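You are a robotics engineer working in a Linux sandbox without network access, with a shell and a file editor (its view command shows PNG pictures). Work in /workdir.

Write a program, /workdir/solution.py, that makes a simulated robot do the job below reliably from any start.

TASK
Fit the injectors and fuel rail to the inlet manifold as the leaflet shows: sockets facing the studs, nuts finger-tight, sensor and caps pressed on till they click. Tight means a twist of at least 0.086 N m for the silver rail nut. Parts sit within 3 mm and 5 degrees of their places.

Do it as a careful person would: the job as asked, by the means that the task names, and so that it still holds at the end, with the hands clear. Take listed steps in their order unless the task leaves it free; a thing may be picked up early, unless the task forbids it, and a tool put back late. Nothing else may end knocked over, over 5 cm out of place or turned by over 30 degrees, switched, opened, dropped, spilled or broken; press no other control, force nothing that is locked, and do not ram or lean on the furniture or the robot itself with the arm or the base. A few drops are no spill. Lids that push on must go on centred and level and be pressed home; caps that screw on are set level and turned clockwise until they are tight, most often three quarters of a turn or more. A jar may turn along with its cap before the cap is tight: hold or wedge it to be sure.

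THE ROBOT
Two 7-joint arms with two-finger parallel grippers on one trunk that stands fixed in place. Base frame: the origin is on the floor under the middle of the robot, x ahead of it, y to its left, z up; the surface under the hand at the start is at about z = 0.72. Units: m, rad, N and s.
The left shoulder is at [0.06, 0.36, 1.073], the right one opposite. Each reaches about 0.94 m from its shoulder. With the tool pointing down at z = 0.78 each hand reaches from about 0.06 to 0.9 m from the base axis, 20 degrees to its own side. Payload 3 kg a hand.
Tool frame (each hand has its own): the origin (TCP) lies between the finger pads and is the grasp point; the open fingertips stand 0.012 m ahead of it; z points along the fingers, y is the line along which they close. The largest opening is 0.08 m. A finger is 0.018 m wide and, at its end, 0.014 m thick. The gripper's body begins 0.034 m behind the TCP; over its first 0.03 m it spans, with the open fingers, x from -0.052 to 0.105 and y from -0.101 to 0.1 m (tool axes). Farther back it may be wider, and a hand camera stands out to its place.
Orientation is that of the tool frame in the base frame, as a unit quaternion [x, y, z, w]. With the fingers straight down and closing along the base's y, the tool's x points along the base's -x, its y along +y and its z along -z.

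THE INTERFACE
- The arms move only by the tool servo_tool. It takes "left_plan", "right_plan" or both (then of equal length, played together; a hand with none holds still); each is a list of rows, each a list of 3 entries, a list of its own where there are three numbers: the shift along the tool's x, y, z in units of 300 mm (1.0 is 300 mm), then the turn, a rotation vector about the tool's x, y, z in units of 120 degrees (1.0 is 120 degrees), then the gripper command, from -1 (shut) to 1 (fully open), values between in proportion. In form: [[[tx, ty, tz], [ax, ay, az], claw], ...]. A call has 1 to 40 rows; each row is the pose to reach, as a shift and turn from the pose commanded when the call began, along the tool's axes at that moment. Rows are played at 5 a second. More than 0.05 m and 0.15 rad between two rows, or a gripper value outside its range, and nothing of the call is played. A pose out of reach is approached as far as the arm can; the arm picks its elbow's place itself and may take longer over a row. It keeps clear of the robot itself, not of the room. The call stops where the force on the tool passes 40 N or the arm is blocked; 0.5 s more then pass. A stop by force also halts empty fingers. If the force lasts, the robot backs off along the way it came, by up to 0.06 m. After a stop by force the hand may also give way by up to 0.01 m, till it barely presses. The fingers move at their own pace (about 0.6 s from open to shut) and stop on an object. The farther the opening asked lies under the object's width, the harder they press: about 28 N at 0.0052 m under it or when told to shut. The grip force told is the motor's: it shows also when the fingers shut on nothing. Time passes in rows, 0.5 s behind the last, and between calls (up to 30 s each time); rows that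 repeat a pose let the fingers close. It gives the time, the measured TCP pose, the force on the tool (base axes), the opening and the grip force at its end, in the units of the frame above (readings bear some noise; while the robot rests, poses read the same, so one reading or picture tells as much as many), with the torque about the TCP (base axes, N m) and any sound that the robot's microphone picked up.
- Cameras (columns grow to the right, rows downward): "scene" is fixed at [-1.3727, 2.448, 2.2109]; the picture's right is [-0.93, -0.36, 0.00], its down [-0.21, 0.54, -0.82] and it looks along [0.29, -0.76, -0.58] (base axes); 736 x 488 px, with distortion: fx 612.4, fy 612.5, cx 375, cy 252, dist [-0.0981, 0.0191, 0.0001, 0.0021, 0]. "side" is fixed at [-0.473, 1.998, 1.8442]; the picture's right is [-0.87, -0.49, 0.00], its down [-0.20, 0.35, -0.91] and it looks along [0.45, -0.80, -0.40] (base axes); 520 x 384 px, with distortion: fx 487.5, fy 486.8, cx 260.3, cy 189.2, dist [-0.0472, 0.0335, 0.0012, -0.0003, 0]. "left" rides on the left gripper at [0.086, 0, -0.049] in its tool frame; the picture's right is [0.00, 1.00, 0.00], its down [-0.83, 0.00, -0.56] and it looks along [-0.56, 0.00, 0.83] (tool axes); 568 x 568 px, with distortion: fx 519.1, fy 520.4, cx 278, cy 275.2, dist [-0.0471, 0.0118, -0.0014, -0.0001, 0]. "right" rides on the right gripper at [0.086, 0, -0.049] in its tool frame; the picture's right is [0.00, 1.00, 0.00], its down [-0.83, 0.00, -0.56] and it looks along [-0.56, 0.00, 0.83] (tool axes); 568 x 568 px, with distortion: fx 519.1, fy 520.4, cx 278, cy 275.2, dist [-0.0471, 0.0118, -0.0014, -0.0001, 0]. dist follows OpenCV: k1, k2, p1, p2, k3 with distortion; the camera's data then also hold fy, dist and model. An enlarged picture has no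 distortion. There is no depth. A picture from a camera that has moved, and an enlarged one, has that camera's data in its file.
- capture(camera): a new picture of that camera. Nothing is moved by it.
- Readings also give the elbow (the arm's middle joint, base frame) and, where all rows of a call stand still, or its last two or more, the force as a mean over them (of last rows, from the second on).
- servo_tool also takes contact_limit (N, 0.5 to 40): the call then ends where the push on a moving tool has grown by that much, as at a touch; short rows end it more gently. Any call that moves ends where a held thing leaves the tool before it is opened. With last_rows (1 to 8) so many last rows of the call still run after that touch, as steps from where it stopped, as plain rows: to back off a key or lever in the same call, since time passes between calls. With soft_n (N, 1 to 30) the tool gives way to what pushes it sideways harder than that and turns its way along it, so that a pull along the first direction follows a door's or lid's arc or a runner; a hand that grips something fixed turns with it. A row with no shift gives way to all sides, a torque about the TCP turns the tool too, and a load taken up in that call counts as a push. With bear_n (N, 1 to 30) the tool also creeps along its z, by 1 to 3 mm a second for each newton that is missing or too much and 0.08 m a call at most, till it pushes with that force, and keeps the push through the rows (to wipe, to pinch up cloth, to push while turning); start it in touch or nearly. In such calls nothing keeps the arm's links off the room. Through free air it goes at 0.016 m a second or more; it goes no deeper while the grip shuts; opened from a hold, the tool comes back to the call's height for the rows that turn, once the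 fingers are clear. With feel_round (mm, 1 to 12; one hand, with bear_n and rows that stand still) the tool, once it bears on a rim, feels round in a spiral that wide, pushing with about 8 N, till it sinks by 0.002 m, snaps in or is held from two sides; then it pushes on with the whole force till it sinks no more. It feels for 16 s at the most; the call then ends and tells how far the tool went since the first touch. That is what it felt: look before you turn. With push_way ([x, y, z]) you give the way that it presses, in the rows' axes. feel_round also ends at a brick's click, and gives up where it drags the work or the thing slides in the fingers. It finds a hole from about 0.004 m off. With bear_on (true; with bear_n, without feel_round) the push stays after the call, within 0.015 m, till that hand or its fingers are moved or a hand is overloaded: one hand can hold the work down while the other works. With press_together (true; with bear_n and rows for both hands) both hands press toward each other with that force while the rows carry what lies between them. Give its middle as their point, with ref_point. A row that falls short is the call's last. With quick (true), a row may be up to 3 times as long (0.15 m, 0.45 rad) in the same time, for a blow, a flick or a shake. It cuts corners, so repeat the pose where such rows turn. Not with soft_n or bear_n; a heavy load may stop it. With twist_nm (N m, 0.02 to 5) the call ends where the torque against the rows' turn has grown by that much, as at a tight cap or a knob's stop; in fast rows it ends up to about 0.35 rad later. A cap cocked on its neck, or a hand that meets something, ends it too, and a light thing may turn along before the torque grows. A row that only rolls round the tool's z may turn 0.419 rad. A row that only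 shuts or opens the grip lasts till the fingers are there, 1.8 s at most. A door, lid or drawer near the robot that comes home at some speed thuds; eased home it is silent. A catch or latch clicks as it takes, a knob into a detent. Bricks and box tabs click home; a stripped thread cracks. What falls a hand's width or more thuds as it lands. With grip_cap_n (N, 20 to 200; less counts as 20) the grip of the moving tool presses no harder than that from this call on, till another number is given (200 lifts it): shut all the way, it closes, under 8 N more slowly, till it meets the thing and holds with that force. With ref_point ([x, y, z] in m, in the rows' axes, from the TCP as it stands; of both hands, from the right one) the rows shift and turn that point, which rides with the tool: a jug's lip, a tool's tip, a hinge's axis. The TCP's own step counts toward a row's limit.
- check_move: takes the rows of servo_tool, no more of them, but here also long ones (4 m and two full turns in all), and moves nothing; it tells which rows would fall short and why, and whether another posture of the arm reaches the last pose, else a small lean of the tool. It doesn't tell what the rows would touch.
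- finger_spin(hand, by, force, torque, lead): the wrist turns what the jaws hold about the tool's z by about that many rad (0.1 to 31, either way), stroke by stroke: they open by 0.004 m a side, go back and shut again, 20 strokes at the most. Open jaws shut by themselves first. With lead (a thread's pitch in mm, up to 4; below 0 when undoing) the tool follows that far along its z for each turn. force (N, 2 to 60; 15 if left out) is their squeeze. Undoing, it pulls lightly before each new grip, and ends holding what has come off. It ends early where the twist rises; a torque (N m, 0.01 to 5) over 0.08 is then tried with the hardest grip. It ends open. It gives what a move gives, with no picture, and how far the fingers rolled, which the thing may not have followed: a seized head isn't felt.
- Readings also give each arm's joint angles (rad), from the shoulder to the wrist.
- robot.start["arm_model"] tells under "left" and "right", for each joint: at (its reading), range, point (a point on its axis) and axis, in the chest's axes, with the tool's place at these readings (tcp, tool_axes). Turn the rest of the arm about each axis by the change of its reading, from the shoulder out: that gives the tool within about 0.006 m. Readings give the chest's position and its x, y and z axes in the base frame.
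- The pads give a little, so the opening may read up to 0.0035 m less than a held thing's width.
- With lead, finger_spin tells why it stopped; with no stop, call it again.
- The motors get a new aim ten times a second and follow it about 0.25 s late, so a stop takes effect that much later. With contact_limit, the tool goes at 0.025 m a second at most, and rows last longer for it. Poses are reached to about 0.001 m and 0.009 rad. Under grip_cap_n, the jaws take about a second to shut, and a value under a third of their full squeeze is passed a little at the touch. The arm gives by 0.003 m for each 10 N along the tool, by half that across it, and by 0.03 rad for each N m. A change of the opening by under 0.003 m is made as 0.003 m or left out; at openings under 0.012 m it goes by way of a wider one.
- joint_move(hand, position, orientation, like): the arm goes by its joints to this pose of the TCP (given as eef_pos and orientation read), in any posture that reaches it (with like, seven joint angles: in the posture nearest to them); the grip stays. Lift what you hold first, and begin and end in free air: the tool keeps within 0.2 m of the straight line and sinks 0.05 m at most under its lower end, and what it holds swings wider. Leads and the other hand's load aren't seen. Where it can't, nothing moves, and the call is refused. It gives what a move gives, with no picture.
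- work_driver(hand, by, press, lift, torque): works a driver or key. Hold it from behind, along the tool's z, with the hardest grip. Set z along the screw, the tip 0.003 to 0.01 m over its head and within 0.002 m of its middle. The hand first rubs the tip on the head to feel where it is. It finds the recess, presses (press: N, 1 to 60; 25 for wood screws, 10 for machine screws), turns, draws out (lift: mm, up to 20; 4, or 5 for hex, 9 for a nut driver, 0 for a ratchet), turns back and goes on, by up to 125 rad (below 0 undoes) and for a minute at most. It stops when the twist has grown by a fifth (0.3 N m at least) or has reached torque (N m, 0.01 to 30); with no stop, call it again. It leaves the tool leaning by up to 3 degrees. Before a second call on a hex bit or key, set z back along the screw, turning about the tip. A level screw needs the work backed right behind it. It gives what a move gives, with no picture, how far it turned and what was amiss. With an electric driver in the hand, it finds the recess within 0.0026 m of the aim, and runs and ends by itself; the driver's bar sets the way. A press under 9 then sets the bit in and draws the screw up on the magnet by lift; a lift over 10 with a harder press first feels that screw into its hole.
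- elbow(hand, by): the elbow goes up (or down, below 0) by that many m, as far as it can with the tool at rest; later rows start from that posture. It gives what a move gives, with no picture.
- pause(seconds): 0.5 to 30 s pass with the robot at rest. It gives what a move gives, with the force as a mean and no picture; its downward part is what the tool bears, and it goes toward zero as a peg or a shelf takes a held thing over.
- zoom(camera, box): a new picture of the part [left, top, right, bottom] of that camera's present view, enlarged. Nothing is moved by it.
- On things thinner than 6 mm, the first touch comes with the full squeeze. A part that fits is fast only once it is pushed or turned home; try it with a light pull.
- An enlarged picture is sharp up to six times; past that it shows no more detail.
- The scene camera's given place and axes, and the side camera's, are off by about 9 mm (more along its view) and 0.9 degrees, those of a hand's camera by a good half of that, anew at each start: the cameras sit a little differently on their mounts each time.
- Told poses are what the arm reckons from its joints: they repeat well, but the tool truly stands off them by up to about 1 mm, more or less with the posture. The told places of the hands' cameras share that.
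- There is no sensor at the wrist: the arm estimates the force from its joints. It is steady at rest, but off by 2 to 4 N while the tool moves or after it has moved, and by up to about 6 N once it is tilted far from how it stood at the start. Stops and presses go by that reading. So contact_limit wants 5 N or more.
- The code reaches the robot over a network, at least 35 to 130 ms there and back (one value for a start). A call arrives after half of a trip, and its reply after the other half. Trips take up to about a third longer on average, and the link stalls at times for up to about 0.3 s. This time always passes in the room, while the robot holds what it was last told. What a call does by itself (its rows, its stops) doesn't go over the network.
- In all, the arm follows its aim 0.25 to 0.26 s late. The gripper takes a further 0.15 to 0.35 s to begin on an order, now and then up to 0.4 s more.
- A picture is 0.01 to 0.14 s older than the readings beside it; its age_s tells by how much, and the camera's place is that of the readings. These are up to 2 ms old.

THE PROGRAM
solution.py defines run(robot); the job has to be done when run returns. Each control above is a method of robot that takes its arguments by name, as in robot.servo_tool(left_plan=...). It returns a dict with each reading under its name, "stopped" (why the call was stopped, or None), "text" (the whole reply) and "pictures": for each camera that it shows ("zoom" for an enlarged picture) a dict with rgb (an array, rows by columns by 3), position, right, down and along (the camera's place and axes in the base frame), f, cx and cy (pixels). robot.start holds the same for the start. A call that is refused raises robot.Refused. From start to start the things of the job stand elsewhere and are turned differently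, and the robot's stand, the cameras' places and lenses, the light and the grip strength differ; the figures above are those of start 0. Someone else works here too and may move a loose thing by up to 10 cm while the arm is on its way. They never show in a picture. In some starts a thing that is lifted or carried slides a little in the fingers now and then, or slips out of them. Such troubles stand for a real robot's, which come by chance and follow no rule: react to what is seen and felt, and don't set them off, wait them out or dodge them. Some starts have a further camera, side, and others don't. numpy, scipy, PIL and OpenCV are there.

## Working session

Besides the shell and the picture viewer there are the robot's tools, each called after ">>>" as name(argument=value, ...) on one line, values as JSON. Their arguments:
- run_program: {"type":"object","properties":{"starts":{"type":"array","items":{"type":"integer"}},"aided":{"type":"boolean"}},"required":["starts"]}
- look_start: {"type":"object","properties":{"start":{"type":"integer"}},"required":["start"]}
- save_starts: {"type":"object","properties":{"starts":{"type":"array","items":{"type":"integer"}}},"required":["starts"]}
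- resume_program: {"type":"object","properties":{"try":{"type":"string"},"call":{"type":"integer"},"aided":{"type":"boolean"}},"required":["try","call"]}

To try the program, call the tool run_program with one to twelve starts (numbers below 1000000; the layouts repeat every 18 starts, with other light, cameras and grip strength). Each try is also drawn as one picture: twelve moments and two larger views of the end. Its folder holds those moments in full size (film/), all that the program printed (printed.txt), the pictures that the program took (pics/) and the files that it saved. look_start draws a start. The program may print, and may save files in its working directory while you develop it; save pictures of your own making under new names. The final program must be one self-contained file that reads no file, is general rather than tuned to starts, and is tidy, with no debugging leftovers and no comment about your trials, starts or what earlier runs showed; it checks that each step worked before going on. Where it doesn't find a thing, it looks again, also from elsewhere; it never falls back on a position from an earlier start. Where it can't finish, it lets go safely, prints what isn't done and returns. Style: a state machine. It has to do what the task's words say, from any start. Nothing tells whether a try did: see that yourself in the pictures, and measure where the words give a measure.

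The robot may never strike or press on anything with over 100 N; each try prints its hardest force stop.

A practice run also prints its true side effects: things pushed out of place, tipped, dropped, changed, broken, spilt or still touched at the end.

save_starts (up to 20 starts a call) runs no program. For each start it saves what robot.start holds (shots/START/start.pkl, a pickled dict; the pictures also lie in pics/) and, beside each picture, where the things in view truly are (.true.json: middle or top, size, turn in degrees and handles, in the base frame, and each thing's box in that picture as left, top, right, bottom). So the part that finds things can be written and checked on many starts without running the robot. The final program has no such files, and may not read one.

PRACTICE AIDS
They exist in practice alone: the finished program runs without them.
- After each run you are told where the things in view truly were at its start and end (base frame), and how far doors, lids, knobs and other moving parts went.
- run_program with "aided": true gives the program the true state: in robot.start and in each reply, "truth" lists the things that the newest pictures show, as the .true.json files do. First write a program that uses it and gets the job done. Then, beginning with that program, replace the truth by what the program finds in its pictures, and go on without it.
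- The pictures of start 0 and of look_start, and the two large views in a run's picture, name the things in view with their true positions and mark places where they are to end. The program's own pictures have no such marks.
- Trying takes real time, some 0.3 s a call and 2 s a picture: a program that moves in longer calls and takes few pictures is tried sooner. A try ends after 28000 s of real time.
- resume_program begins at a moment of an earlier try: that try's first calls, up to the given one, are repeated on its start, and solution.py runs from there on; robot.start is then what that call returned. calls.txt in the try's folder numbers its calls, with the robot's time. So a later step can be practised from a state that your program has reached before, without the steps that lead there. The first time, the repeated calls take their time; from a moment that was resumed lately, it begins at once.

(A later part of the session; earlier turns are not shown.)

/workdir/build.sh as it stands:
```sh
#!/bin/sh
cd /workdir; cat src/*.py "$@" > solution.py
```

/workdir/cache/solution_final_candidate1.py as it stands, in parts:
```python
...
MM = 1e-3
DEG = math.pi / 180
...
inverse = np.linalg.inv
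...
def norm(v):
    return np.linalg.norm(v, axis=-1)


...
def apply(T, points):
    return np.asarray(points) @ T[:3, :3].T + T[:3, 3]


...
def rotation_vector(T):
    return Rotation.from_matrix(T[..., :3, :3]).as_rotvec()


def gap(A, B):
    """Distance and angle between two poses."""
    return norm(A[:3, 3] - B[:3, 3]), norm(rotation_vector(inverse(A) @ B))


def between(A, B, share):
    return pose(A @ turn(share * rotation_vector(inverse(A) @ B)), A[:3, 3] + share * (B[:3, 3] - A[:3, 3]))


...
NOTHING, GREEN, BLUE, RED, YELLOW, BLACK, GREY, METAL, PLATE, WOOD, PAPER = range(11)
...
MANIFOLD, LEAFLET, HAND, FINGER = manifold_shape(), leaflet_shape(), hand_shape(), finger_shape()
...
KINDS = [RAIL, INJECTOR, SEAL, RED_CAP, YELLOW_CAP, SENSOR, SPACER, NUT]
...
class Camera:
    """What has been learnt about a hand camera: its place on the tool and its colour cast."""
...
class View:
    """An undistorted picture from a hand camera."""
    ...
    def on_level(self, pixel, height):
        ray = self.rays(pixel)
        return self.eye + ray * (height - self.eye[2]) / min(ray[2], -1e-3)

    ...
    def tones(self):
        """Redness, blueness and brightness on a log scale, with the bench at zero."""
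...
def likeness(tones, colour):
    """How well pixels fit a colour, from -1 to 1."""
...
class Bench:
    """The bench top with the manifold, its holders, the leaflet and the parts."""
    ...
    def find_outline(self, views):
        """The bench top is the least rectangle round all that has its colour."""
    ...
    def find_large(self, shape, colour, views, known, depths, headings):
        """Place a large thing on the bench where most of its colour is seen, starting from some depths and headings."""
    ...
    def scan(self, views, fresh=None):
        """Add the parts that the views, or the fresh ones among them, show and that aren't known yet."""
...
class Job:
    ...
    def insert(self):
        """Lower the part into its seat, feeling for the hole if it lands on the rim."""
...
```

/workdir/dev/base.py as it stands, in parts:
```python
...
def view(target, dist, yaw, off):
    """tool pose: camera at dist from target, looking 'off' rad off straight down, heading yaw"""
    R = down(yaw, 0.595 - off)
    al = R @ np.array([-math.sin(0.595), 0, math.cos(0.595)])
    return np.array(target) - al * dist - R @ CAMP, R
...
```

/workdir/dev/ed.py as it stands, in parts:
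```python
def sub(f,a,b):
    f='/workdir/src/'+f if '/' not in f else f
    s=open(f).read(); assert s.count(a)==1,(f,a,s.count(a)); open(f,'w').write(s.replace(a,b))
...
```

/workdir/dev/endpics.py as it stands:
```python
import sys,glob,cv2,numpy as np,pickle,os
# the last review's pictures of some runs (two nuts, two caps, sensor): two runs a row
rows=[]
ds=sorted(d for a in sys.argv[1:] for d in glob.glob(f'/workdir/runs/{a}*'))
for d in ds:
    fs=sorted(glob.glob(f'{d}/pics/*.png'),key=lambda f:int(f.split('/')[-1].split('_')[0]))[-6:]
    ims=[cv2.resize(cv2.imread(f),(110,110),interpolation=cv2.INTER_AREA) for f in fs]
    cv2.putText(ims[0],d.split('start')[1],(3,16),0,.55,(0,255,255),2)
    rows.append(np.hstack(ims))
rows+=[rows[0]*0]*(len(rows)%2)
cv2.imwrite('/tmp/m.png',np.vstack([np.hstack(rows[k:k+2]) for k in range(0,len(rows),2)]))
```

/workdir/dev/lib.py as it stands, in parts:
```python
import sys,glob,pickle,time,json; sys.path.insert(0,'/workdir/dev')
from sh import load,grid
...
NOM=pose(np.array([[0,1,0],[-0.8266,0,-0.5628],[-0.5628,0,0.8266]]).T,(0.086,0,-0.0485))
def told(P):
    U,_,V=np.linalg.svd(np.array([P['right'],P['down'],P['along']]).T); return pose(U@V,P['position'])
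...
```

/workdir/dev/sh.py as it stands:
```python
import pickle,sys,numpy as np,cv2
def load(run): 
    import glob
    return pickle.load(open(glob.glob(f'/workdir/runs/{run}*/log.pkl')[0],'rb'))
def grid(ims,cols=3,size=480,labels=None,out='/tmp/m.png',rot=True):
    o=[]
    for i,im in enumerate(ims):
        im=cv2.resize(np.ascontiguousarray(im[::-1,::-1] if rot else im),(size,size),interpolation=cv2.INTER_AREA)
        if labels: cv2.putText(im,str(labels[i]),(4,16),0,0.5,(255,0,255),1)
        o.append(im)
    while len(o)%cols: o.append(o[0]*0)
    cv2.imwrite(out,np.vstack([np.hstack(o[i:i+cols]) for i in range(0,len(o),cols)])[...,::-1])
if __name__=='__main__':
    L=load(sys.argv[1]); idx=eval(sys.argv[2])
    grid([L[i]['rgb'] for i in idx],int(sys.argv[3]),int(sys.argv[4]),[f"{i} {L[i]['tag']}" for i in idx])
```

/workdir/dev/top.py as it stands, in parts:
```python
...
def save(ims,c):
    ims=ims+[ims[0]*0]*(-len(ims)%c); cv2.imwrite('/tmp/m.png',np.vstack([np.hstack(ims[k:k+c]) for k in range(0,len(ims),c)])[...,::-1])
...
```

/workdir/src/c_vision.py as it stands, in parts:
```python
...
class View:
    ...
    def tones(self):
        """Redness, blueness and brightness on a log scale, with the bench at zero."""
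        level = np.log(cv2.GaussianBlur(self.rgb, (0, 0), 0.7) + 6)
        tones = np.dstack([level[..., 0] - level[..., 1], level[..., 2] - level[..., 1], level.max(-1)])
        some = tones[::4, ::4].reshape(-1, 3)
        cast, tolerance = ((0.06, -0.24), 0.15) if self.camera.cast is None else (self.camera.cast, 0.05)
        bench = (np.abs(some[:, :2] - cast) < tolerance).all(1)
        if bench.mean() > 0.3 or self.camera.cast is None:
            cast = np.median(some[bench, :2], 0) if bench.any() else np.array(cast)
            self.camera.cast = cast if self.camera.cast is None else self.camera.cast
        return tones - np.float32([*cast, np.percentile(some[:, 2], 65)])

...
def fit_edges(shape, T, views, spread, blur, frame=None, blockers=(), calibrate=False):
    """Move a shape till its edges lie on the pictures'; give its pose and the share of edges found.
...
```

```bash
cd /workdir && cat dev/t_large3.py | head -40; cat > dev/t175.py <<'E'
from lib import *
d='/workdir/runs/038_start175/pics'
cams={n:Camera(NOM.copy()) for n in ('left','right')}
def raw(n,arm):
    P=json.load(open(f'{d}/{n:03d}_zoom.json')); P['rgb']=cv2.imread(f'{d}/{n:03d}_zoom.png')[...,::-1].copy()
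    v=View(P,cams[arm],told(P)@inverse(NOM),0.08); v.n=n; v.arm=arm; return v
V=[raw(n,'left') for n in (4,6,8,11)]+[raw(n,'right') for n in (14,17,19,22,27,29,32,34)]+[raw(n,'left') for n in (38,41,43,46)]
if __name__=='__main__':
    for v in V: v.tones
    print({k:c.cast for k,c in cams.items()})
    ims=[]
    for v in V[4:8]+V[:2]:
        some=v.tones[::4,::4].reshape(-1,3); print(v.n,np.median(some,0))
        m=likeness(v.tones,METAL)>0
        im=v.rgb.astype(np.uint8).copy(); im[m]=(255,0,255); ims.append(cv2.resize(im,(420,420)))
    cv2.imwrite('/tmp/m.png',np.vstack([np.hstack(ims[:3]),np.hstack(ims[3:])])[...,::-1])
    v=V[4]
    for v,(u,w) in ((V[4],(191,246)),(V[5],(271,324)),(V[7],(541,239))):
        print(v.n,v.on_level(np.array([u,w]),0.725))
        for c in range(3): print((v.tones[w-12:w+13:2,u-12:u+13:2,c]*100).round().astype(int))
E
./py dev/t175.py
```

```text
from t_large2 import *
files=sorted(glob.glob('/workdir/cache/sv_*.pk'),key=lambda f:(int(f.split('start')[1][:-3])%18,f))
LEAF={}
for f in files:
    n=int(f.split('start')[1][:-3]); L,S1,S2=pickle.load(open(f,'rb'))
    if n not in (56,128,153): LEAF.setdefault(n%18,[]).append((S1['leaflet'],S2['manifold']))
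rows=[]
for f in files[int(sys.argv[1])::2]:
    L,S1,S2=pickle.load(open(f,'rb')); V=views_of(L); n=int(f.split('start')[1][:-3])
    for use in ('survey','all'):
        views=[v for v in V if v.tag=='survey' or use=='all']; B=Bench(); t=time.process_time(); B.find_outline(views)
        B.manifold=M=B.find_large(MANIFOLD,PLATE,views,[],[-0.01,0.02,0.05],range(0,360,20)); q=B.q
        C=B.find_large(LEAFLET,PAPER,views,B.fixture,[0.05,0.12,0.2],range(-75,76,15)); q2=B.q; t=time.process_time()-t
        leaf=LEAF[n%18][-1][0]; leaf=pose(leaf,np.mean([l[:3,3] for l,_ in LEAF[n%18]],0)); man=LEAF[n%18][-1][1]
        g=lambda A,B:(999,999) if A is None else (gap(A,B)[0]*1e3,gap(A,B)[1]/DEG)
        print(use,n%18,n,*('%.2f'%x for x in (*g(M,man),q,*g(C,leaf),q2,t,B.inset(man[:3,3]))),flush=True)
{'left': array([ 0.06, -0.22], dtype=float32), 'right': array([ 0.19, -0.17], dtype=float32)}
14 [ 0.06 -0.18 -0.06]
17 [ 0.07 -0.2  -0.07]
19 [ 0.06 -0.11 -0.06]
22 [ 0.05 -0.11 -0.35]
4 [-0.01  0.02 -0.08]
6 [-0.03  0.13 -0.19]
14 [ 0.46 -0.22  0.72]
[[ 8  8  6  7  7  7  7  6  7  7  8  8  8]
 [ 8  7  7  8  6  6  6  6  6  6  7  7  8]
 [ 7  8  8  7  4  2  0  1  2  4  7  7  7]
 [ 8  7  6  5  0 -3 -2 -1 -1 -1  1  6  8]
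 [ 7  7  7  3 -3 -2 -3 -4 -3 -3 -3  4  7]
 [ 5  7  6 -2 -2  6 10  1 -3 -4 -4  2  9]
 [ 7  7  2 -3  2 16 21 22 -1 -4 -4  1  7]
 [ 8 10  5 -3 -2  7 12 19 -1 -5 -2  4  8]
 [ 7 10  8 -1 -4  1  2  0 -3 -2  1  5  7]
 [ 8  9 10  4 -2 -3 -3 -3 -1  3  5  7  7]
 [ 8  9 11 11  7  5  2  2  5  5  8  9  8]
 [ 9  8  8  9  8  8  8  7  7  7  8  8  8]
 [ 9  9  9  9  8  6  8  9  7  8  8  7  7]]
[[-19 -20 -19 -19 -17 -17 -17 -16 -17 -16 -16 -18 -18]
 [-20 -19 -21 -20 -18 -14 -12 -12 -14 -16 -16 -18 -19]
 [-18 -18 -20 -18 -15  -9  -2   0  -1  -4 -13 -18 -20]
 [-20 -20 -18 -15  -5   1   2   3   4   5   0 -15 -19]
 [-20 -20 -16  -5   4   5   3   5   4   6   5  -6 -16]
 [-20 -19  -8   2   3  -2 -14  -1   5   6   6  -1 -15]
 [-21 -17  -2   3  -1 -18   2 -10   3   6   5  -2 -15]
 [-22 -22  -8   4   0 -15 -20 -14   2   4   2  -7 -17]
 [-22 -25 -20   1   2  -2  -7  -1   4   2  -4 -13 -19]
 [-20 -25 -25  -5   3   4   3   3   1  -7 -12 -16 -18]
 [-22 -24 -30 -23 -11 -10  -6  -5 -12 -15 -17 -17 -18]
 [-21 -21 -23 -23 -22 -22 -21 -20 -22 -17 -19 -19 -20]
 [-20 -20 -20 -20 -22 -24 -20 -20 -23 -18 -19 -19 -20]]
[[ -20  -22  -24  -25  -25  -27  -27  -23  -25  -23  -21  -20  -18]
 [ -23  -24  -27  -28  -30  -36  -36  -35  -34  -32  -27  -24  -20]
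 [ -23  -24  -29  -33  -41  -51  -43  -37  -29  -25  -33  -30  -23]
 [ -26  -29  -35  -43  -40  -35  -41  -41  -34  -10  -10  -30  -26]
 [ -28  -35  -45  -47  -32  -37  -46  -34  -26  -14    0  -22  -28]
 [ -31  -43  -44  -33  -51 -122 -164  -91  -34  -19   -3  -18  -29]
 [ -37  -55  -41  -32  -88 -190 -230 -176  -55  -21  -12  -20  -31]
 [ -41  -66  -62  -33  -74 -150 -203 -174  -57  -26  -28  -30  -31]
 [ -41  -67  -81  -42  -37  -77 -109  -78  -34  -36  -37  -31  -28]
 [ -37  -61  -80  -59  -27  -27  -31  -26  -32  -47  -39  -31  -26]
 [ -31  -44  -65  -70  -55  -48  -38  -34  -40  -37  -33  -27  -22]
 [ -27  -31  -38  -40  -43  -46  -45  -41  -37  -31  -28  -24  -22]
 [ -22  -24  -25  -25  -29  -33  -31  -32  -31  -26  -22  -20  -20]]
17 [ 0.79 -0.14  0.72]
[[ 8  7  7  6  6  6  5  5  7  7  6  7  6]
 [ 7  7  6  5  6  1  1  0  0  4  6  6  5]
 [ 5  7  5  5  3 -1  0  2 -3 -1  6  7  5]
 [ 6  7  7  4  1 -1  0  1  2 -2  2  6  6]
 [ 8  9  9  2 -2 -3 -3 -3 -1  1  2  6  6]
 [11 14  8  0 -3  1  6  1 -3  0  4  6  6]
 [11 13  5 -3 -1 15 20 11 -1 -2  5  6  6]
 [11 13  5 -2 -1 11 14 10 -2  0  5  7  7]
 [10 13 12  3 -2  0  1 -2 -2  3  6  8  7]
 [ 8 11 11 10  2 -1 -1 -1  1  5  6  6  6]
 [ 8  7  6  7  9  6  6  7  6  5  6  6  7]
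 [ 7  7  7  8  8  6  8  7  7  7  8  7  7]
 [ 7  8  8  7  7  6  7  8  8  7  8  7  7]]
[[-22 -23 -22 -20 -20 -16 -15 -14 -17 -18 -19 -22 -22]
 [-22 -23 -23 -19 -14  -5  -2  -1  -1 -12 -19 -23 -21]
 [-24 -25 -21 -13  -9  -3  -2  -2   3   0 -15 -23 -22]
 [-23 -23 -14  -7  -6  -5  -3  -2  -1   2  -8 -19 -20]
 [-22 -25 -16  -5   3   3   4   4   2  -2  -7 -19 -23]
 [-28 -32 -16   0   4  -2  -4  -1   4  -2 -14 -20 -24]
 [-28 -29  -9   4   0 -26 -28 -22   1  -1 -14 -22 -22]
 [-27 -29 -10   3   0 -19 -23 -19   1  -3 -15 -22 -23]
 [-26 -28 -25  -4   2   1  -4  -1   1  -9 -19 -21 -21]
 [-24 -29 -31 -23  -6   0   0  -2  -6 -17 -20 -21 -21]
 [-23 -24 -25 -24 -19 -15 -16 -18 -19 -22 -21 -23 -22]
 [-23 -22 -23 -21 -23 -25 -23 -22 -21 -22 -21 -22 -21]
 [-23 -21 -21 -22 -23 -23 -22 -23 -21 -22 -21 -23 -22]]
[[ -15  -18  -22  -24  -27  -27  -24  -20  -21  -17  -14  -14  -10]
 [ -16  -20  -26  -34  -47  -42  -31  -14   -7  -20  -24  -19  -14]
 [ -19  -25  -31  -49  -60  -53  -50  -44  -15   -7  -27  -23  -16]
 [ -23  -34  -45  -59  -52  -41  -35  -32  -37  -15  -22  -22  -16]
 [ -35  -57  -68  -50   -9   -7   -8   -4  -13  -29  -21  -22  -18]
 [ -52  -82  -75  -22   -7  -59  -93  -56   -7  -17  -29  -21  -18]
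 [ -56  -85  -57   -1  -31 -147 -183 -142  -28   -2  -19  -18  -14]
 [ -54  -80  -55   -2  -27 -118 -146 -123  -27   -4  -16  -16  -13]
 [ -44  -70  -74  -28   -6  -34  -57  -30   -2  -10  -16  -13   -9]
 [ -28  -45  -57  -50  -13    1   -1   -1   -2  -14  -13  -11   -9]
 [ -18  -21  -25  -29  -25  -19  -18  -18  -15  -15  -11   -9   -7]
 [ -13  -13  -14  -14  -19  -19  -18  -16  -12  -11   -7   -7   -4]
 [ -11  -11  -10  -11  -12  -11  -10  -11   -8   -7   -4   -5   -4]]
22 [ 0.46 -0.22  0.72]
[[ 6  6  5  5  5  7  5  4  6  6  5  6  6]
 [ 6  6  5  4  4  3  5  5  5  6  5  6  6]
 [ 5  6  3 -3 -4 -3 -3  1  5  6  6  5  6]
 [ 4  5 -1 -1  2 -1 -4 -4 -2 -1  3  5  6]
 [ 4  3  0  3 -2 -4 -4 -4 -5 -5  0  6  6]
 [ 2  2  2 -2 -6 -4  3 10  1 -4 -2  6  6]
 [ 6  6  4 -4 -5  1 25 17  6 -5 -4  4  7]
 [ 5  3  7 -3 -5  2 27 17  3 -4 -4  3  6]
 [ 5  2  7 -1 -6 -4  1  1 -3 -4  0  6  6]
 [ 6  5  2 -1 -5 -5 -5 -5 -4  0  4  6  6]
 [ 9  7  4  1  0  0 -1 -2  0  6  6  6  6]
 [ 6  5  6  6  7  7  6  5  6  6  5  6  6]
 [ 5  6  7  6  6  5  6  6  5  4  5  6  5]]
[[-15 -14 -14 -14 -13 -12 -12 -14 -14 -14 -15 -14 -14]
 [-16 -15 -11  -9  -4  -5  -6 -11 -13 -14 -15 -12 -13]
 [-15 -12  -4   3   7   7   6   1  -9 -12 -13 -14 -13]
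 [-11  -8   5   1   0   6   8   8   5   2  -7 -14 -14]
 [-14  -5  -1  -1   5   9   9   8   8   8   1 -12 -13]
 [ -9  -7  -3   5   8   7   1  -3   4   8   5 -10 -16]
 [ -8 -12  -5   8   9   5 -25 -24  -7   8   7  -5 -15]
 [-13 -12  -7   6   9   4 -27 -27   0   8   6  -6 -15]
 [-13  -8 -11   4   8   8   5   5   8   8   0 -13 -15]
 [-17 -16  -4   2   7   8   8   9   8   1 -12 -14 -15]
 [-20 -19 -12  -3   0   1   1   3   1  -9 -15 -15 -17]
 [-19 -16 -15 -16 -13 -14 -14 -12 -12 -14 -16 -16 -16]
 [-16 -16 -16 -16 -15 -15 -14 -13 -15 -15 -15 -14 -15]]
[[  -3   -4   -3   -3   -2   -1    2    0    2    5    6    6    9]
 [  -7  -10  -10   -7    5    9    4   -3   -1    2    4    6    7]
 [ -12  -21  -20   11   41   54   48   20   -2   -2    2    4    5]
 [ -19  -41  -25  -23  -11   38   65   60   46   36   11    2    5]
 [ -43  -59  -47  -33   23   61   57   48   59   66   34    2    5]
 [ -54  -71  -47   14   59   39  -35  -66  -11   56   49    6    4]
 [ -66  -87  -53   39   60  -17 -160 -146  -77   42   58   12    2]
 [ -74  -89  -69   26   59  -21 -152 -148  -47   49   58   15    3]
 [ -63  -70  -77    2   60   38  -17  -17   35   58   32    4    6]
 [ -51  -57  -44   -3   53   62   58   59   61   35    5    5    7]
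 [ -40  -43  -36   -8   16   24   33   41   35    7    5    6    6]
 [ -18  -20  -19  -16  -10   -6   -2    3    4    4    6    8    7]
 [  -1   -2   -4   -6   -4   -2    2    4    5    8    8   10   10]]
```

View /tmp/m.png

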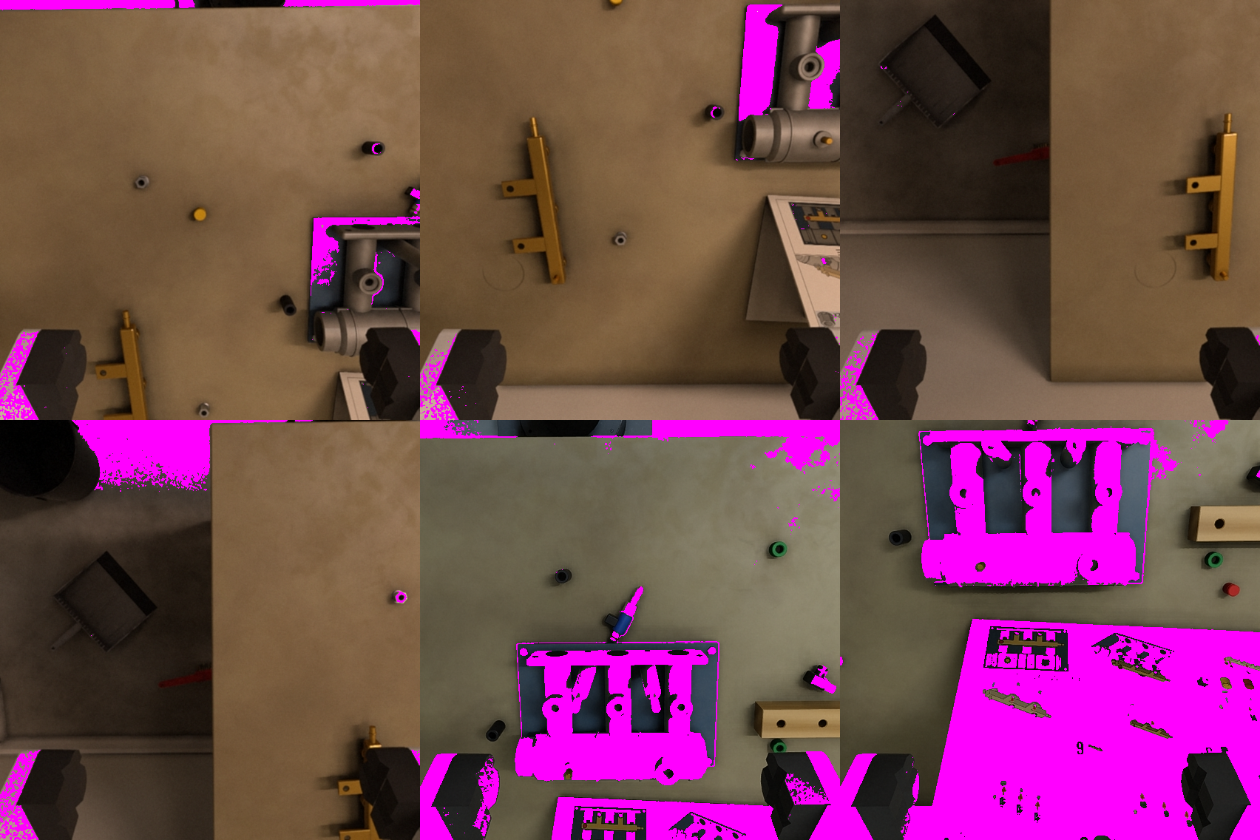

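```bash
cd /workdir && cp -r src cache/src_before_ctx12 && cat dev/t_large2.py | head -30; grep -n "^SWEEP\|^SECOND_SWEEP" -A1 src/*.py; cat > dev/t_cast.py <<'E'
from lib import *
from t175 import V as V175
def chroma(rgb):
    level=np.log(cv2.GaussianBlur(rgb.astype(np.float32),(0,0),0.7)+6)[::4,::4].reshape(-1,3)
    return np.column_stack([level[:,0]-level[:,1],level[:,2]-level[:,1]]),level.max(1)
def modes(some):
    out=[]
    for k in range(2):
        seeds=some[::97]
        n=[(np.abs(some-s)<0.05).all(1).sum() for s in seeds]; c=seeds[np.argmax(n)]
        m=(np.abs(some-c)<0.05).all(1); c=np.median(some[m],0); out.append((c,m.sum()/142**2))
        some=some[~(np.abs(some-c)<0.1).all(1)]
    return out
rows=[]
for f in sorted(glob.glob('/workdir/cache/sv_*.pk')):
    L,S1,S2=pickle.load(open(f,'rb'))
    for k,arm in enumerate(('left','right')):
        P=next(P for P in L if P['arm']==arm); some,b=chroma(P['picture']['rgb']); (c,s),(c2,s2)=modes(some)
        rows.append((*c,s,*(c2-c),s2,*(S2['cams'][k][1]-c),np.median(b),int(f.split('start')[1][:-3]),k))
for v in (V175[0],V175[4]):
    some,b=chroma(v.rgb); (c,s),(c2,s2)=modes(some); rows.append((*c,s,*(c2-c),s2,0,0,np.median(b),175,v.arm=='right'))
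R=np.array(rows); np.save('/tmp/casts.npy',R)
print('red blue share d2red d2blue share2 err_r err_b bright')
for q in (0,2,10,50,90,98,100): print(q,np.percentile(R,q,0))
print(R[:,:2].std(0),np.corrcoef(R[:,:2].T))
print(R[np.argsort(-np.abs(R[:,6:8]).max(1))[:8]]); print(R[-2:]); print(R[np.argsort(R[:,2]-R[:,5])[:5]])
E
./py dev/t_cast.py
```

```text
from rs import *
import os
def yaw(T): return math.degrees(math.atan2(T[1,0],T[0,0]))
def views_of(L):
    cams={}; V=[]
    for P in L:
        c=cams.setdefault(P['arm'],Camera(P['mount'])); v=View(P['picture'],c,P['tool'],P['opening']); v.tag=P['tag']; v.arm=P['arm']; V.append(v)
    return V
if __name__=='__main__':
  files=sorted(glob.glob('/workdir/cache/sv_*.pk'),key=lambda f:(int(f.split('start')[1][:-3])%18,f))[int(sys.argv[1])::2]
  for f in files:
    L,S1,S2=pickle.load(open(f,'rb')); V=views_of(L); n=int(f.split('start')[1][:-3])
    views=[v for v in V if v.tag=='survey']; B=Bench(); t=time.process_time(); B.find_outline(views)
    B.manifold=M=B.find_large(MANIFOLD,PLATE,views,[-0.01,0.02,0.05]); q=B.q
    C=B.find_large(LEAFLET,PAPER,views,[0.05,0.12,0.2]); q2=B.q; t=time.process_time()-t
    fs=[]
    for arm in ('right','left'):
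        vs=[v for v in V if v.tag=='calibrate' and v.arm==arm]; m=vs[0].camera.mount
        T,fo=fit_edges(MANIFOLD,M,vs,(10,10,3,0,0,3),8*MM,calibrate=True); fs.append(fo); vs[0].camera.mount=m
        flip=M@shift(.04)@turn(math.pi*EZ)
        T,fo=fit_edges(MANIFOLD,flip,vs,(10,10,3,0,0,3),8*MM,calibrate=True); fs.append(fo); vs[0].camera.mount=m
    old=S1['leaflet']
    print('%2d %3d off %4.1f %4.1f q %.2f found %.2f %.2f flipped %.2f %.2f | leaf %s %4.0f q %.2f old-new %s | %.0fs'%(n%18,n,gap(M,S2['manifold'])[0]*1e3,gap(M,S2['manifold'])[1]/DEG,q,fs[0],fs[2],fs[1],fs[3],
        None if C is None else (C[:2,3]*1e3).round(),0 if C is None else yaw(C),q2,None if old is None or C is None else '%.0f %.0f'%(gap(old,C)[0]*1e3,gap(old,C)[1]/DEG),t),flush=True)
src/g_job.py:5:SWEEP = [(0.46, 0.14, 0.42), (0.67, 0.14, 0.3), (0.67, 0.47, 0.3), (0.46, 0.47, 0.42)]     # x, y and pitch
src/g_job.py:6:SECOND_SWEEP = [(0.36, 0.30, 0.3), (0.56, 0.0, 0.1), (0.74, 0.25, 0.45), (0.70, 0.60, 0.45), (0.42, 0.62, 0.2)]
src/g_job.py-7-SNAPPING = (*CAPS, SENSOR)
red blue share d2red d2blue share2 err_r err_b bright
0 [-0.05 -0.37  0.52 -0.16  0.13  0.03 -0.01 -0.02  4.3   1.    0.  ]
2 [-0.01 -0.31  0.54 -0.11  0.15  0.06 -0.   -0.    4.57  3.3   0.  ]
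10 [ 0.03 -0.29  0.59 -0.09  0.17  0.09 -0.   -0.    4.63 54.    0.  ]
50 [  0.07  -0.22   0.66  -0.07   0.19   0.16  -0.     0.     4.79 106.     0.5 ]
90 [  0.12  -0.16   0.74  -0.05   0.22   0.25   0.     0.     4.95 138.     1.  ]
98 [  0.16  -0.12   0.8   -0.05   0.24   0.29   0.     0.01   5.01 153.7    1.  ]
100 [  0.25  -0.09   0.86  -0.05   0.3    0.32   0.01   0.02   5.06 175.     1.  ]
[0.04 0.05] [[ 1.   -0.69]
 [-0.69  1.  ]]
[[  0.04  -0.09   0.7   -0.05   0.16   0.1    0.01  -0.02   4.85 127.     0.  ]
 [  0.04  -0.09   0.7   -0.05   0.16   0.1    0.01  -0.02   4.85 127.     0.  ]
 [  0.12  -0.32   0.6   -0.05   0.18   0.21  -0.01   0.02   5.01  97.     0.  ]
 [  0.1   -0.31   0.62  -0.05   0.19   0.19  -0.     0.01   4.85  97.     1.  ]
 [  0.11  -0.29   0.67  -0.06   0.18   0.16  -0.     0.01   4.71 130.     0.  ]
 [  0.11  -0.29   0.63  -0.06   0.17   0.17  -0.     0.01   4.74  98.     0.  ]
 [  0.13  -0.31   0.66  -0.06   0.2    0.09  -0.     0.01   4.89  98.     1.  ]
 [  0.13  -0.3    0.61  -0.11   0.24   0.14  -0.     0.01   4.69  60.     1.  ]]
[[  0.06  -0.23   0.6   -0.06   0.17   0.18   0.     0.     4.68 175.     0.  ]
 [  0.25  -0.37   0.66  -0.05   0.15   0.08   0.     0.     4.84 175.     1.  ]]
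[[  0.06  -0.2    0.52  -0.09   0.21   0.32   0.    -0.     4.75 110.     0.  ]
 [  0.09  -0.23   0.52  -0.06   0.18   0.31  -0.     0.     4.8   92.     0.  ]
 [  0.05  -0.23   0.54  -0.09   0.2    0.31  -0.     0.     4.93  56.     0.  ]
 [  0.1   -0.23   0.54  -0.05   0.18   0.29  -0.     0.     4.89 113.     1.  ]
 [  0.07  -0.23   0.55  -0.08   0.21   0.29  -0.     0.     4.65  59.     1.  ]]
```

```bash
cd /workdir && cat > /tmp/e.py <<'E'
import sys; sys.path.insert(0,'/workdir/dev')
from ed import sub
sub('c_vision.py','''        cast, tolerance = ((0.06, -0.24), 0.15) if self.camera.cast is None else (self.camera.cast, 0.05)
        bench = (np.abs(some[:, :2] - cast) < tolerance).all(1)
        if bench.mean() > 0.3 or self.camera.cast is None:
            cast = np.median(some[bench, :2], 0) if bench.any() else np.array(cast)
            self.camera.cast = cast if self.camera.cast is None else self.camera.cast
''','''
        def like(cast):
            return some[(np.abs(some[:, :2] - cast) < 0.05).all(1), :2]
        if self.camera.cast is None:        # the bench fills most of a camera's first view
            self.camera.cast = np.median(max(map(like, some[::97, :2]), key=len), 0)
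        bench = like(self.camera.cast)
        cast = np.median(bench, 0) if len(bench) > 0.3 * len(some) else self.camera.cast
''')
E
cat dev/ed.py; ./py /tmp/e.py; sed -n '/def tones/,/def smooth/p' src/c_vision.py
cat > dev/t_cast2.py <<'E'
from lib import *
from t175 import V
def whole(V,cal):
    B=Bench(); views=[v for v in V if v not in cal]; B.find_outline(views)
    B.manifold=B.find_large(MANIFOLD,PLATE,views,[],(-0.01,0.02,0.05),range(0,360,20))
    if B.manifold is None: return B
    B.leaflet=B.find_large(LEAFLET,PAPER,views,B.fixture,(0.05,0.12,0.2),range(-75,76,15))
    Ts=[]; B.fo=[]
    for arm in ('right','left'):
        T,fo=fit_edges(MANIFOLD,B.manifold,[v for v in cal if v.arm==arm],(10,10,3,0,0,3),8*MM,calibrate=True); Ts.append(T); B.fo.append(round(float(fo),2))
    B.manifold=between(*Ts,0.5); B.height=B.manifold[2,3]+0.5*MM; B.scan(V); return B
if __name__=='__main__':
    B=whole(V,V[8:]); print(B.outline,B.fo,B.leaflet[:3,3],V[4].camera.cast)
    for p in B.parts: print(p.kind.name,(p.point*1e3).round(),'%.2f %.2f'%(p.trust,p.sharp))
E
./py dev/t_cast2.py
```

```text
def sub(f,a,b):
    f='/workdir/src/'+f if '/' not in f else f
    s=open(f).read(); assert s.count(a)==1,(f,a,s.count(a)); open(f,'w').write(s.replace(a,b))
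def span(f,start,end,new):
    f='/workdir/src/'+f if '/' not in f else f
    s=open(f).read(); assert s.count(start)==1,(f,start,s.count(start)); a=s.index(start); b=s.index(end,a+1) if end else len(s)
    open(f,'w').write(s[:a]+new+s[b:])
    def tones(self):
        """Redness, blueness and brightness on a log scale, with the bench at zero."""
        level = np.log(cv2.GaussianBlur(self.rgb, (0, 0), 0.7) + 6)
        tones = np.dstack([level[..., 0] - level[..., 1], level[..., 2] - level[..., 1], level.max(-1)])
        some = tones[::4, ::4].reshape(-1, 3)

        def like(cast):
            return some[(np.abs(some[:, :2] - cast) < 0.05).all(1), :2]
        if self.camera.cast is None:        # the bench fills most of a camera's first view
            self.camera.cast = np.median(max(map(like, some[::97, :2]), key=len), 0)
        bench = like(self.camera.cast)
        cast = np.median(bench, 0) if len(bench) > 0.3 * len(some) else self.camera.cast
        return tones - np.float32([*cast, np.percentile(some[:, 2], 65)])

    @cached_property
    def smooth(self):
[[ 0.25 -0.46]
 [ 1.03 -0.47]
 [ 1.04  0.72]
 [ 0.26  0.73]] [0.63, 0.68] [0.76 0.26 0.72] [ 0.25 -0.37]
injector [479. 137. 728.] 0.44 0.43
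injector [674. 595. 728.] 0.38 0.51
injector [492. 595. 728.] 0.45 0.50
fuel rail [ 753. -246.  739.] 0.55 0.57
yellow cap [ 500. -154.  728.] 0.91 0.68
seal [657. 355. 725.] 0.57 0.72
seal [385. 337. 726.] 0.64 0.73
seal [433. 449. 725.] 0.57 0.83
red cap [696. 381. 728.] 0.70 0.64
air sensor [559. 397. 730.] 0.70 0.65
spacer [626. -37. 735.] 0.56 0.57
spacer [417.  63. 735.] 0.54 0.53
rail nut [ 458. -228.  726.] 0.62 0.49
rail nut [ 795. -152.  726.] 0.44 0.52
```

```bash
cd /workdir && cat > dev/t_cast3.py <<'E'
from t_cast2 import *
cv2.setNumThreads(1)
COND=dict(plain={},warm=dict(to=(0.30,-0.42)),cool=dict(to=(-0.14,-0.02)),green=dict(to=(-0.08,-0.40)),pink=dict(to=(0.22,-0.06)),dark=dict(gain=0.55,noise=2),bright=dict(gain=1.4),blur=dict(blur=1.2),grain=dict(noise=6))
def spoil(L,S2,to=None,gain=1,blur=0,noise=0):
    rng=np.random.default_rng(1); cams={}; V=[]
    for P in L:
        c=cams.setdefault(P['arm'],Camera(P['mount'])); pic=dict(P['picture']); rgb=pic['rgb'].astype(np.float32)
        if to is not None:
            d=(np.array(to)-S2['cams'][P['arm']=='right'][1])*1.06; g=np.exp([d[0],0,d[1]]); rgb=rgb*(g/g.mean()).astype(np.float32)
        rgb=rgb*gain
        if blur: rgb=cv2.GaussianBlur(rgb,(0,0),blur)
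        if noise: rgb=rgb+cv2.GaussianBlur(rng.normal(size=rgb.shape).astype(np.float32),(0,0),0.5)*noise*1.5
        pic['rgb']=rgb.clip(0,255).round().astype(np.uint8)
        v=View(pic,c,P['tool'],P['opening']); v.tag=P['tag']; v.arm=P['arm']; V.append(v)
    return V
if __name__=='__main__':
  files={}
  for f in sorted(glob.glob('/workdir/cache/sv_*.pk')):
    n=int(f.split('start')[1][:-3])
    if n not in (56,128,153): files[n%18]=f
  for k in sorted(files)[int(sys.argv[1])::2]:
    L,S1,S2=pickle.load(open(files[k],'rb'))
    ref=[(KINDS[p['kind']],apply(p['pose'],KINDS[p['kind']].key)) for p in S2['parts']]
    for name in sys.argv[2].split(','):
        t=time.process_time(); V=spoil(L,S2,**COND[name]); B=whole(V,[v for v in V if v.tag=='calibrate'])
        if B.manifold is None: print(k,name,'NO MANIFOLD',flush=True); continue
        miss=[kd.name for kd,p in ref if not any(q.kind is kd and norm(q.point-p)<0.006 for q in B.parts)]
        extra=[q.kind.name for q in B.parts if not any(q.kind is kd and norm(q.point-p)<0.006 for kd,p in ref)]
        print(k,name,len(ref),'off %.1f'%(gap(B.manifold,S2['manifold'])[0]*1e3),B.fo,'leaf',None if B.leaflet is None else round(gap(B.leaflet,S2['leaflet'])[0]*1e3),'miss',miss,'extra',extra,'%.0fs'%(time.process_time()-t),flush=True)
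E
(OMP_NUM_THREADS=1 timeout 3000 ./py dev/t_cast3.py 0 warm,cool,green,pink,dark,bright,blur,grain > /tmp/c0.txt 2>&1 &) ; (OMP_NUM_THREADS=1 timeout 3000 ./py dev/t_cast3.py 1 warm,cool,green,pink,dark,bright,blur,grain > /tmp/c1.txt 2>&1 &); ./py dev/endpics.py 038; sleep 420; cat /tmp/c0.txt /tmp/c1.txt
```

```text
0 warm 14 off 0.0 [0.67, 0.64] leaf 2 miss [] extra [] 43s
0 cool 14 off 0.0 [0.67, 0.64] leaf 4 miss [] extra [] 46s
0 green 14 off 0.0 [0.67, 0.64] leaf 2 miss [] extra [] 41s
0 pink 14 off 0.0 [0.67, 0.64] leaf 4 miss [] extra [] 32s
0 dark 14 off 0.0 [0.62, 0.59] leaf 2 miss [] extra [] 28s
0 bright 14 off 0.0 [0.69, 0.66] leaf 1 miss [] extra [] 31s
0 blur 14 off 0.0 [0.58, 0.54] leaf 2 miss [] extra [] 48s
0 grain NO MANIFOLD
2 warm 14 off 0.1 [0.63, 0.64] leaf 1 miss [] extra [] 25s
2 cool 14 off 0.0 [0.63, 0.64] leaf 1 miss [] extra [] 45s
2 green 14 off 0.0 [0.63, 0.64] leaf 1 miss [] extra [] 26s
2 pink 14 off 0.0 [0.63, 0.64] leaf 1 miss [] extra [] 30s
1 warm 14 off 0.0 [0.58, 0.65] leaf 3 miss [] extra [] 60s
1 cool 14 off 0.0 [0.58, 0.65] leaf 3 miss [] extra [] 90s
1 green 14 off 0.0 [0.58, 0.65] leaf 3 miss [] extra [] 69s
1 pink 14 off 0.0 [0.58, 0.65] leaf 3 miss [] extra [] 61s
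1 dark 14 off 0.0 [0.52, 0.6] leaf 4 miss [] extra [] 78s
```

View /tmp/m.png

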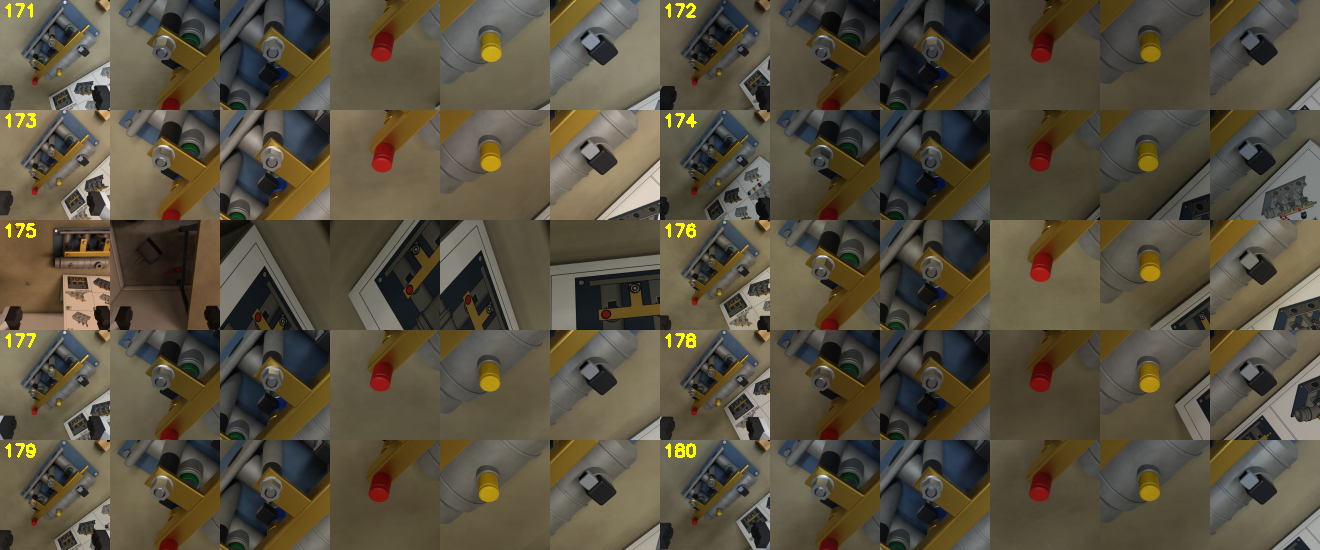

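```bash
cd /workdir && cat > dev/t_noise.py <<'E'
from t_cast3 import *
def noise(v):
    t=v.tones; plain=cv2.erode((np.abs(cv2.GaussianBlur(t,(0,0),4)[...,:2])<0.04).all(-1).astype(np.uint8),np.ones((15,15)))>0
    hp=(t-cv2.GaussianBlur(t,(0,0),4))[plain]; raw=(v.rgb-cv2.GaussianBlur(v.rgb,(0,0),4))[plain]
    return (*hp.std(0),*raw.std(0))
rows=[]
for f in sorted(glob.glob('/workdir/cache/sv_*.pk')):
    L,S1,S2=pickle.load(open(f,'rb')); V=spoil(L,S2)
    for arm in ('left','right'): rows.append(noise(next(v for v in V if v.arm==arm)))
R=np.array(rows); np.set_printoptions(precision=3)
for q in (0,10,50,90,98,100): print(q,np.percentile(R,q,0))
for n in (2,3,4,6): print(n,np.array(noise(spoil(L,S2,noise=n)[0])))
E
./py dev/t_noise.py; sleep 400; cat /tmp/c0.txt /tmp/c1.txt | grep -v "miss \[\] extra \[\]"; cat /tmp/c?.txt | wc -l
```

```text
0 [0.003 0.003 0.006 0.817 0.838 0.837]
10 [0.003 0.004 0.007 1.059 1.075 1.054]
50 [0.005 0.006 0.01  1.611 1.624 1.605]
90 [0.008 0.01  0.016 2.579 2.585 2.593]
98 [0.009 0.011 0.035 3.19  3.124 2.939]
100 [0.011 0.015 0.046 3.401 3.314 3.123]
2 [0.013 0.015 0.02  2.897 2.892 2.902]
3 [0.017 0.02  0.022 3.582 3.579 3.596]
4 [0.023 0.026 0.024 4.369 4.365 4.384]
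6 [0.033 0.038 0.029 6.077 6.066 6.108]
0 grain NO MANIFOLD
2 grain NO MANIFOLD
4 dark 14 off 6.2 [0.22, 0.6] leaf 3 miss ['injector', 'injector', 'injector', 'fuel rail', 'yellow cap', 'seal', 'seal', 'seal', 'red cap', 'spacer', 'air sensor', 'spacer', 'rail nut', 'rail nut'] extra ['injector', 'yellow cap', 'red cap', 'air sensor', 'rail nut'] 140s
1 grain NO MANIFOLD
3 blur 14 off 0.1 [0.55, 0.51] leaf 0 miss ['rail nut'] extra ['rail nut'] 36s
3 grain NO MANIFOLD
5 cool 14 off 0.0 [0.71, 0.64] leaf 2 miss ['injector'] extra [] 53s
44
```

```bash
cd /workdir && pkill -f t_cast3.py; cat /tmp/c0.txt /tmp/c1.txt > /tmp/c_first.txt; sed -i 's/grain=dict(noise=6)/grain=dict(noise=2.2)/' dev/t_cast3.py; cat > dev/t_c4.py <<'E'
from t_cast3 import *
files={}
for f in sorted(glob.glob('/workdir/cache/sv_*.pk')):
    n=int(f.split('start')[1][:-3])
    if n not in (56,128,153): files[n%18]=f
L,S1,S2=pickle.load(open(files[4],'rb')); print(files[4])
V=spoil(L,S2,**COND['dark']); views=[v for v in V if v.tag!='calibrate']
B=Bench(); B.find_outline(views); print(B.outline,S2['outline'],[np.median(v.rgb) for v in views])
M=B.find_large(MANIFOLD,PLATE,views,[],(-0.01,0.02,0.05),range(0,360,20)); print((M[:3,3]-S2['manifold'][:3,3])*1e3,gap(M,S2['manifold'])[1]/DEG,(S1['manifold'][:3,3]-S2['manifold'][:3,3])*1e3)
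vs=[v for v in V if v.tag=='calibrate' and v.arm=='right']; m=vs[0].camera.mount
print((inverse(m)@S2['cams'][1][0])[:3,3]*1e3,rotation_vector(inverse(m)@S2['cams'][1][0])/DEG)
for start,spread,blur in ((M,(10,10,3,0,0,3),8),(M,(10,10,3,0,0,3),12),(S2['manifold'],(1,1,1,0,0,.2),10)):
    vs[0].camera.mount=m; T,fo=fit_edges(MANIFOLD,start,vs,spread,blur*MM,calibrate=True); print(fo,(T[:3,3]-S2['manifold'][:3,3])*1e3,gap(vs[0].camera.mount,S2['cams'][1][0]))
cv2.imwrite('/tmp/m.png',np.hstack([cv2.resize(v.rgb.astype(np.uint8),(300,300)) for v in vs])[...,::-1])
E
./py dev/t_c4.py; wc -l /tmp/c_first.txt;  grep -v "miss \[\] extra \[\]" /tmp/c_first.txt | cut -c1-150
```

```text
/workdir/cache/sv_035_start148.pk
[[ 0.24 -0.41]
 [ 1.02 -0.42]
 [ 1.04  0.76]
 [ 0.26  0.78]] [[ 1.05 -0.37]
 [ 1.05 -0.32]
 [ 1.05 -0.23]
 [ 1.05 -0.22]
 [ 1.05 -0.21]
 [ 1.05 -0.2 ]
 [ 1.05 -0.19]
 [ 1.05 -0.18]
 [ 1.04  0.41]
 [ 1.04  0.69]
 [ 0.92  0.76]
 [ 0.89  0.76]
 [ 0.82  0.76]
 [ 0.64  0.76]
 [ 0.64  0.76]
 [ 0.62  0.76]
 [ 0.54  0.75]
 [ 0.39  0.73]
 [ 0.3   0.72]
 [ 0.26  0.72]
 [ 0.24 -0.22]
 [ 0.24 -0.32]
 [ 0.24 -0.38]
 [ 0.24 -0.41]
 [ 0.28 -0.41]
 [ 0.6  -0.42]
 [ 0.79 -0.42]
 [ 0.86 -0.41]
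 [ 0.88 -0.41]
 [ 0.93 -0.41]
 [ 1.03 -0.4 ]] [np.float32(62.0), np.float32(53.0), np.float32(66.0), np.float32(76.0), np.float32(49.0), np.float32(44.0), np.float32(41.0), np.float32(33.0)]
[ 0.92 -6.66  0.48] 0.03677671436525254 [ 1.76 -6.97  0.48]
[-2.15  1.56 15.37] [-0.24 -0.56  0.24]
0.21728877026511897 [  1.62  -2.99 -12.4 ] (np.float64(0.015808142009931334), np.float64(0.0657716425502029))
0.2612060121739375 [ 0.68  1.25 -7.41] (np.float64(0.005576298928834186), np.float64(0.04960643390108099))
0.6106155242838012 [-0.56  0.81 -0.34] (np.float64(0.0010682540782330783), np.float64(0.00011622904326810943))
51 /tmp/c_first.txt
0 grain NO MANIFOLD
2 grain NO MANIFOLD
4 dark 14 off 6.2 [0.22, 0.6] leaf 3 miss ['injector', 'injector', 'injector', 'fuel rail', 'yellow cap', 'seal', 'seal', 'seal', 'red cap', 'spacer',
4 grain NO MANIFOLD
6 warm 14 off 0.0 [0.59, 0.69] leaf 3 miss ['injector'] extra ['injector'] 47s
1 grain NO MANIFOLD
3 blur 14 off 0.1 [0.55, 0.51] leaf 0 miss ['rail nut'] extra ['rail nut'] 36s
3 grain NO MANIFOLD
5 cool 14 off 0.0 [0.71, 0.64] leaf 2 miss ['injector'] extra [] 53s
5 grain 14 off 0.0 [0.71, 0.63] leaf None miss ['injector', 'injector', 'injector', 'fuel rail', 'yellow cap', 'seal', 'seal', 'seal', 'spacer', 'spac
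```

```bash
cd /workdir && ./build.sh dev/x_run.py
```

```text
(no output)
```

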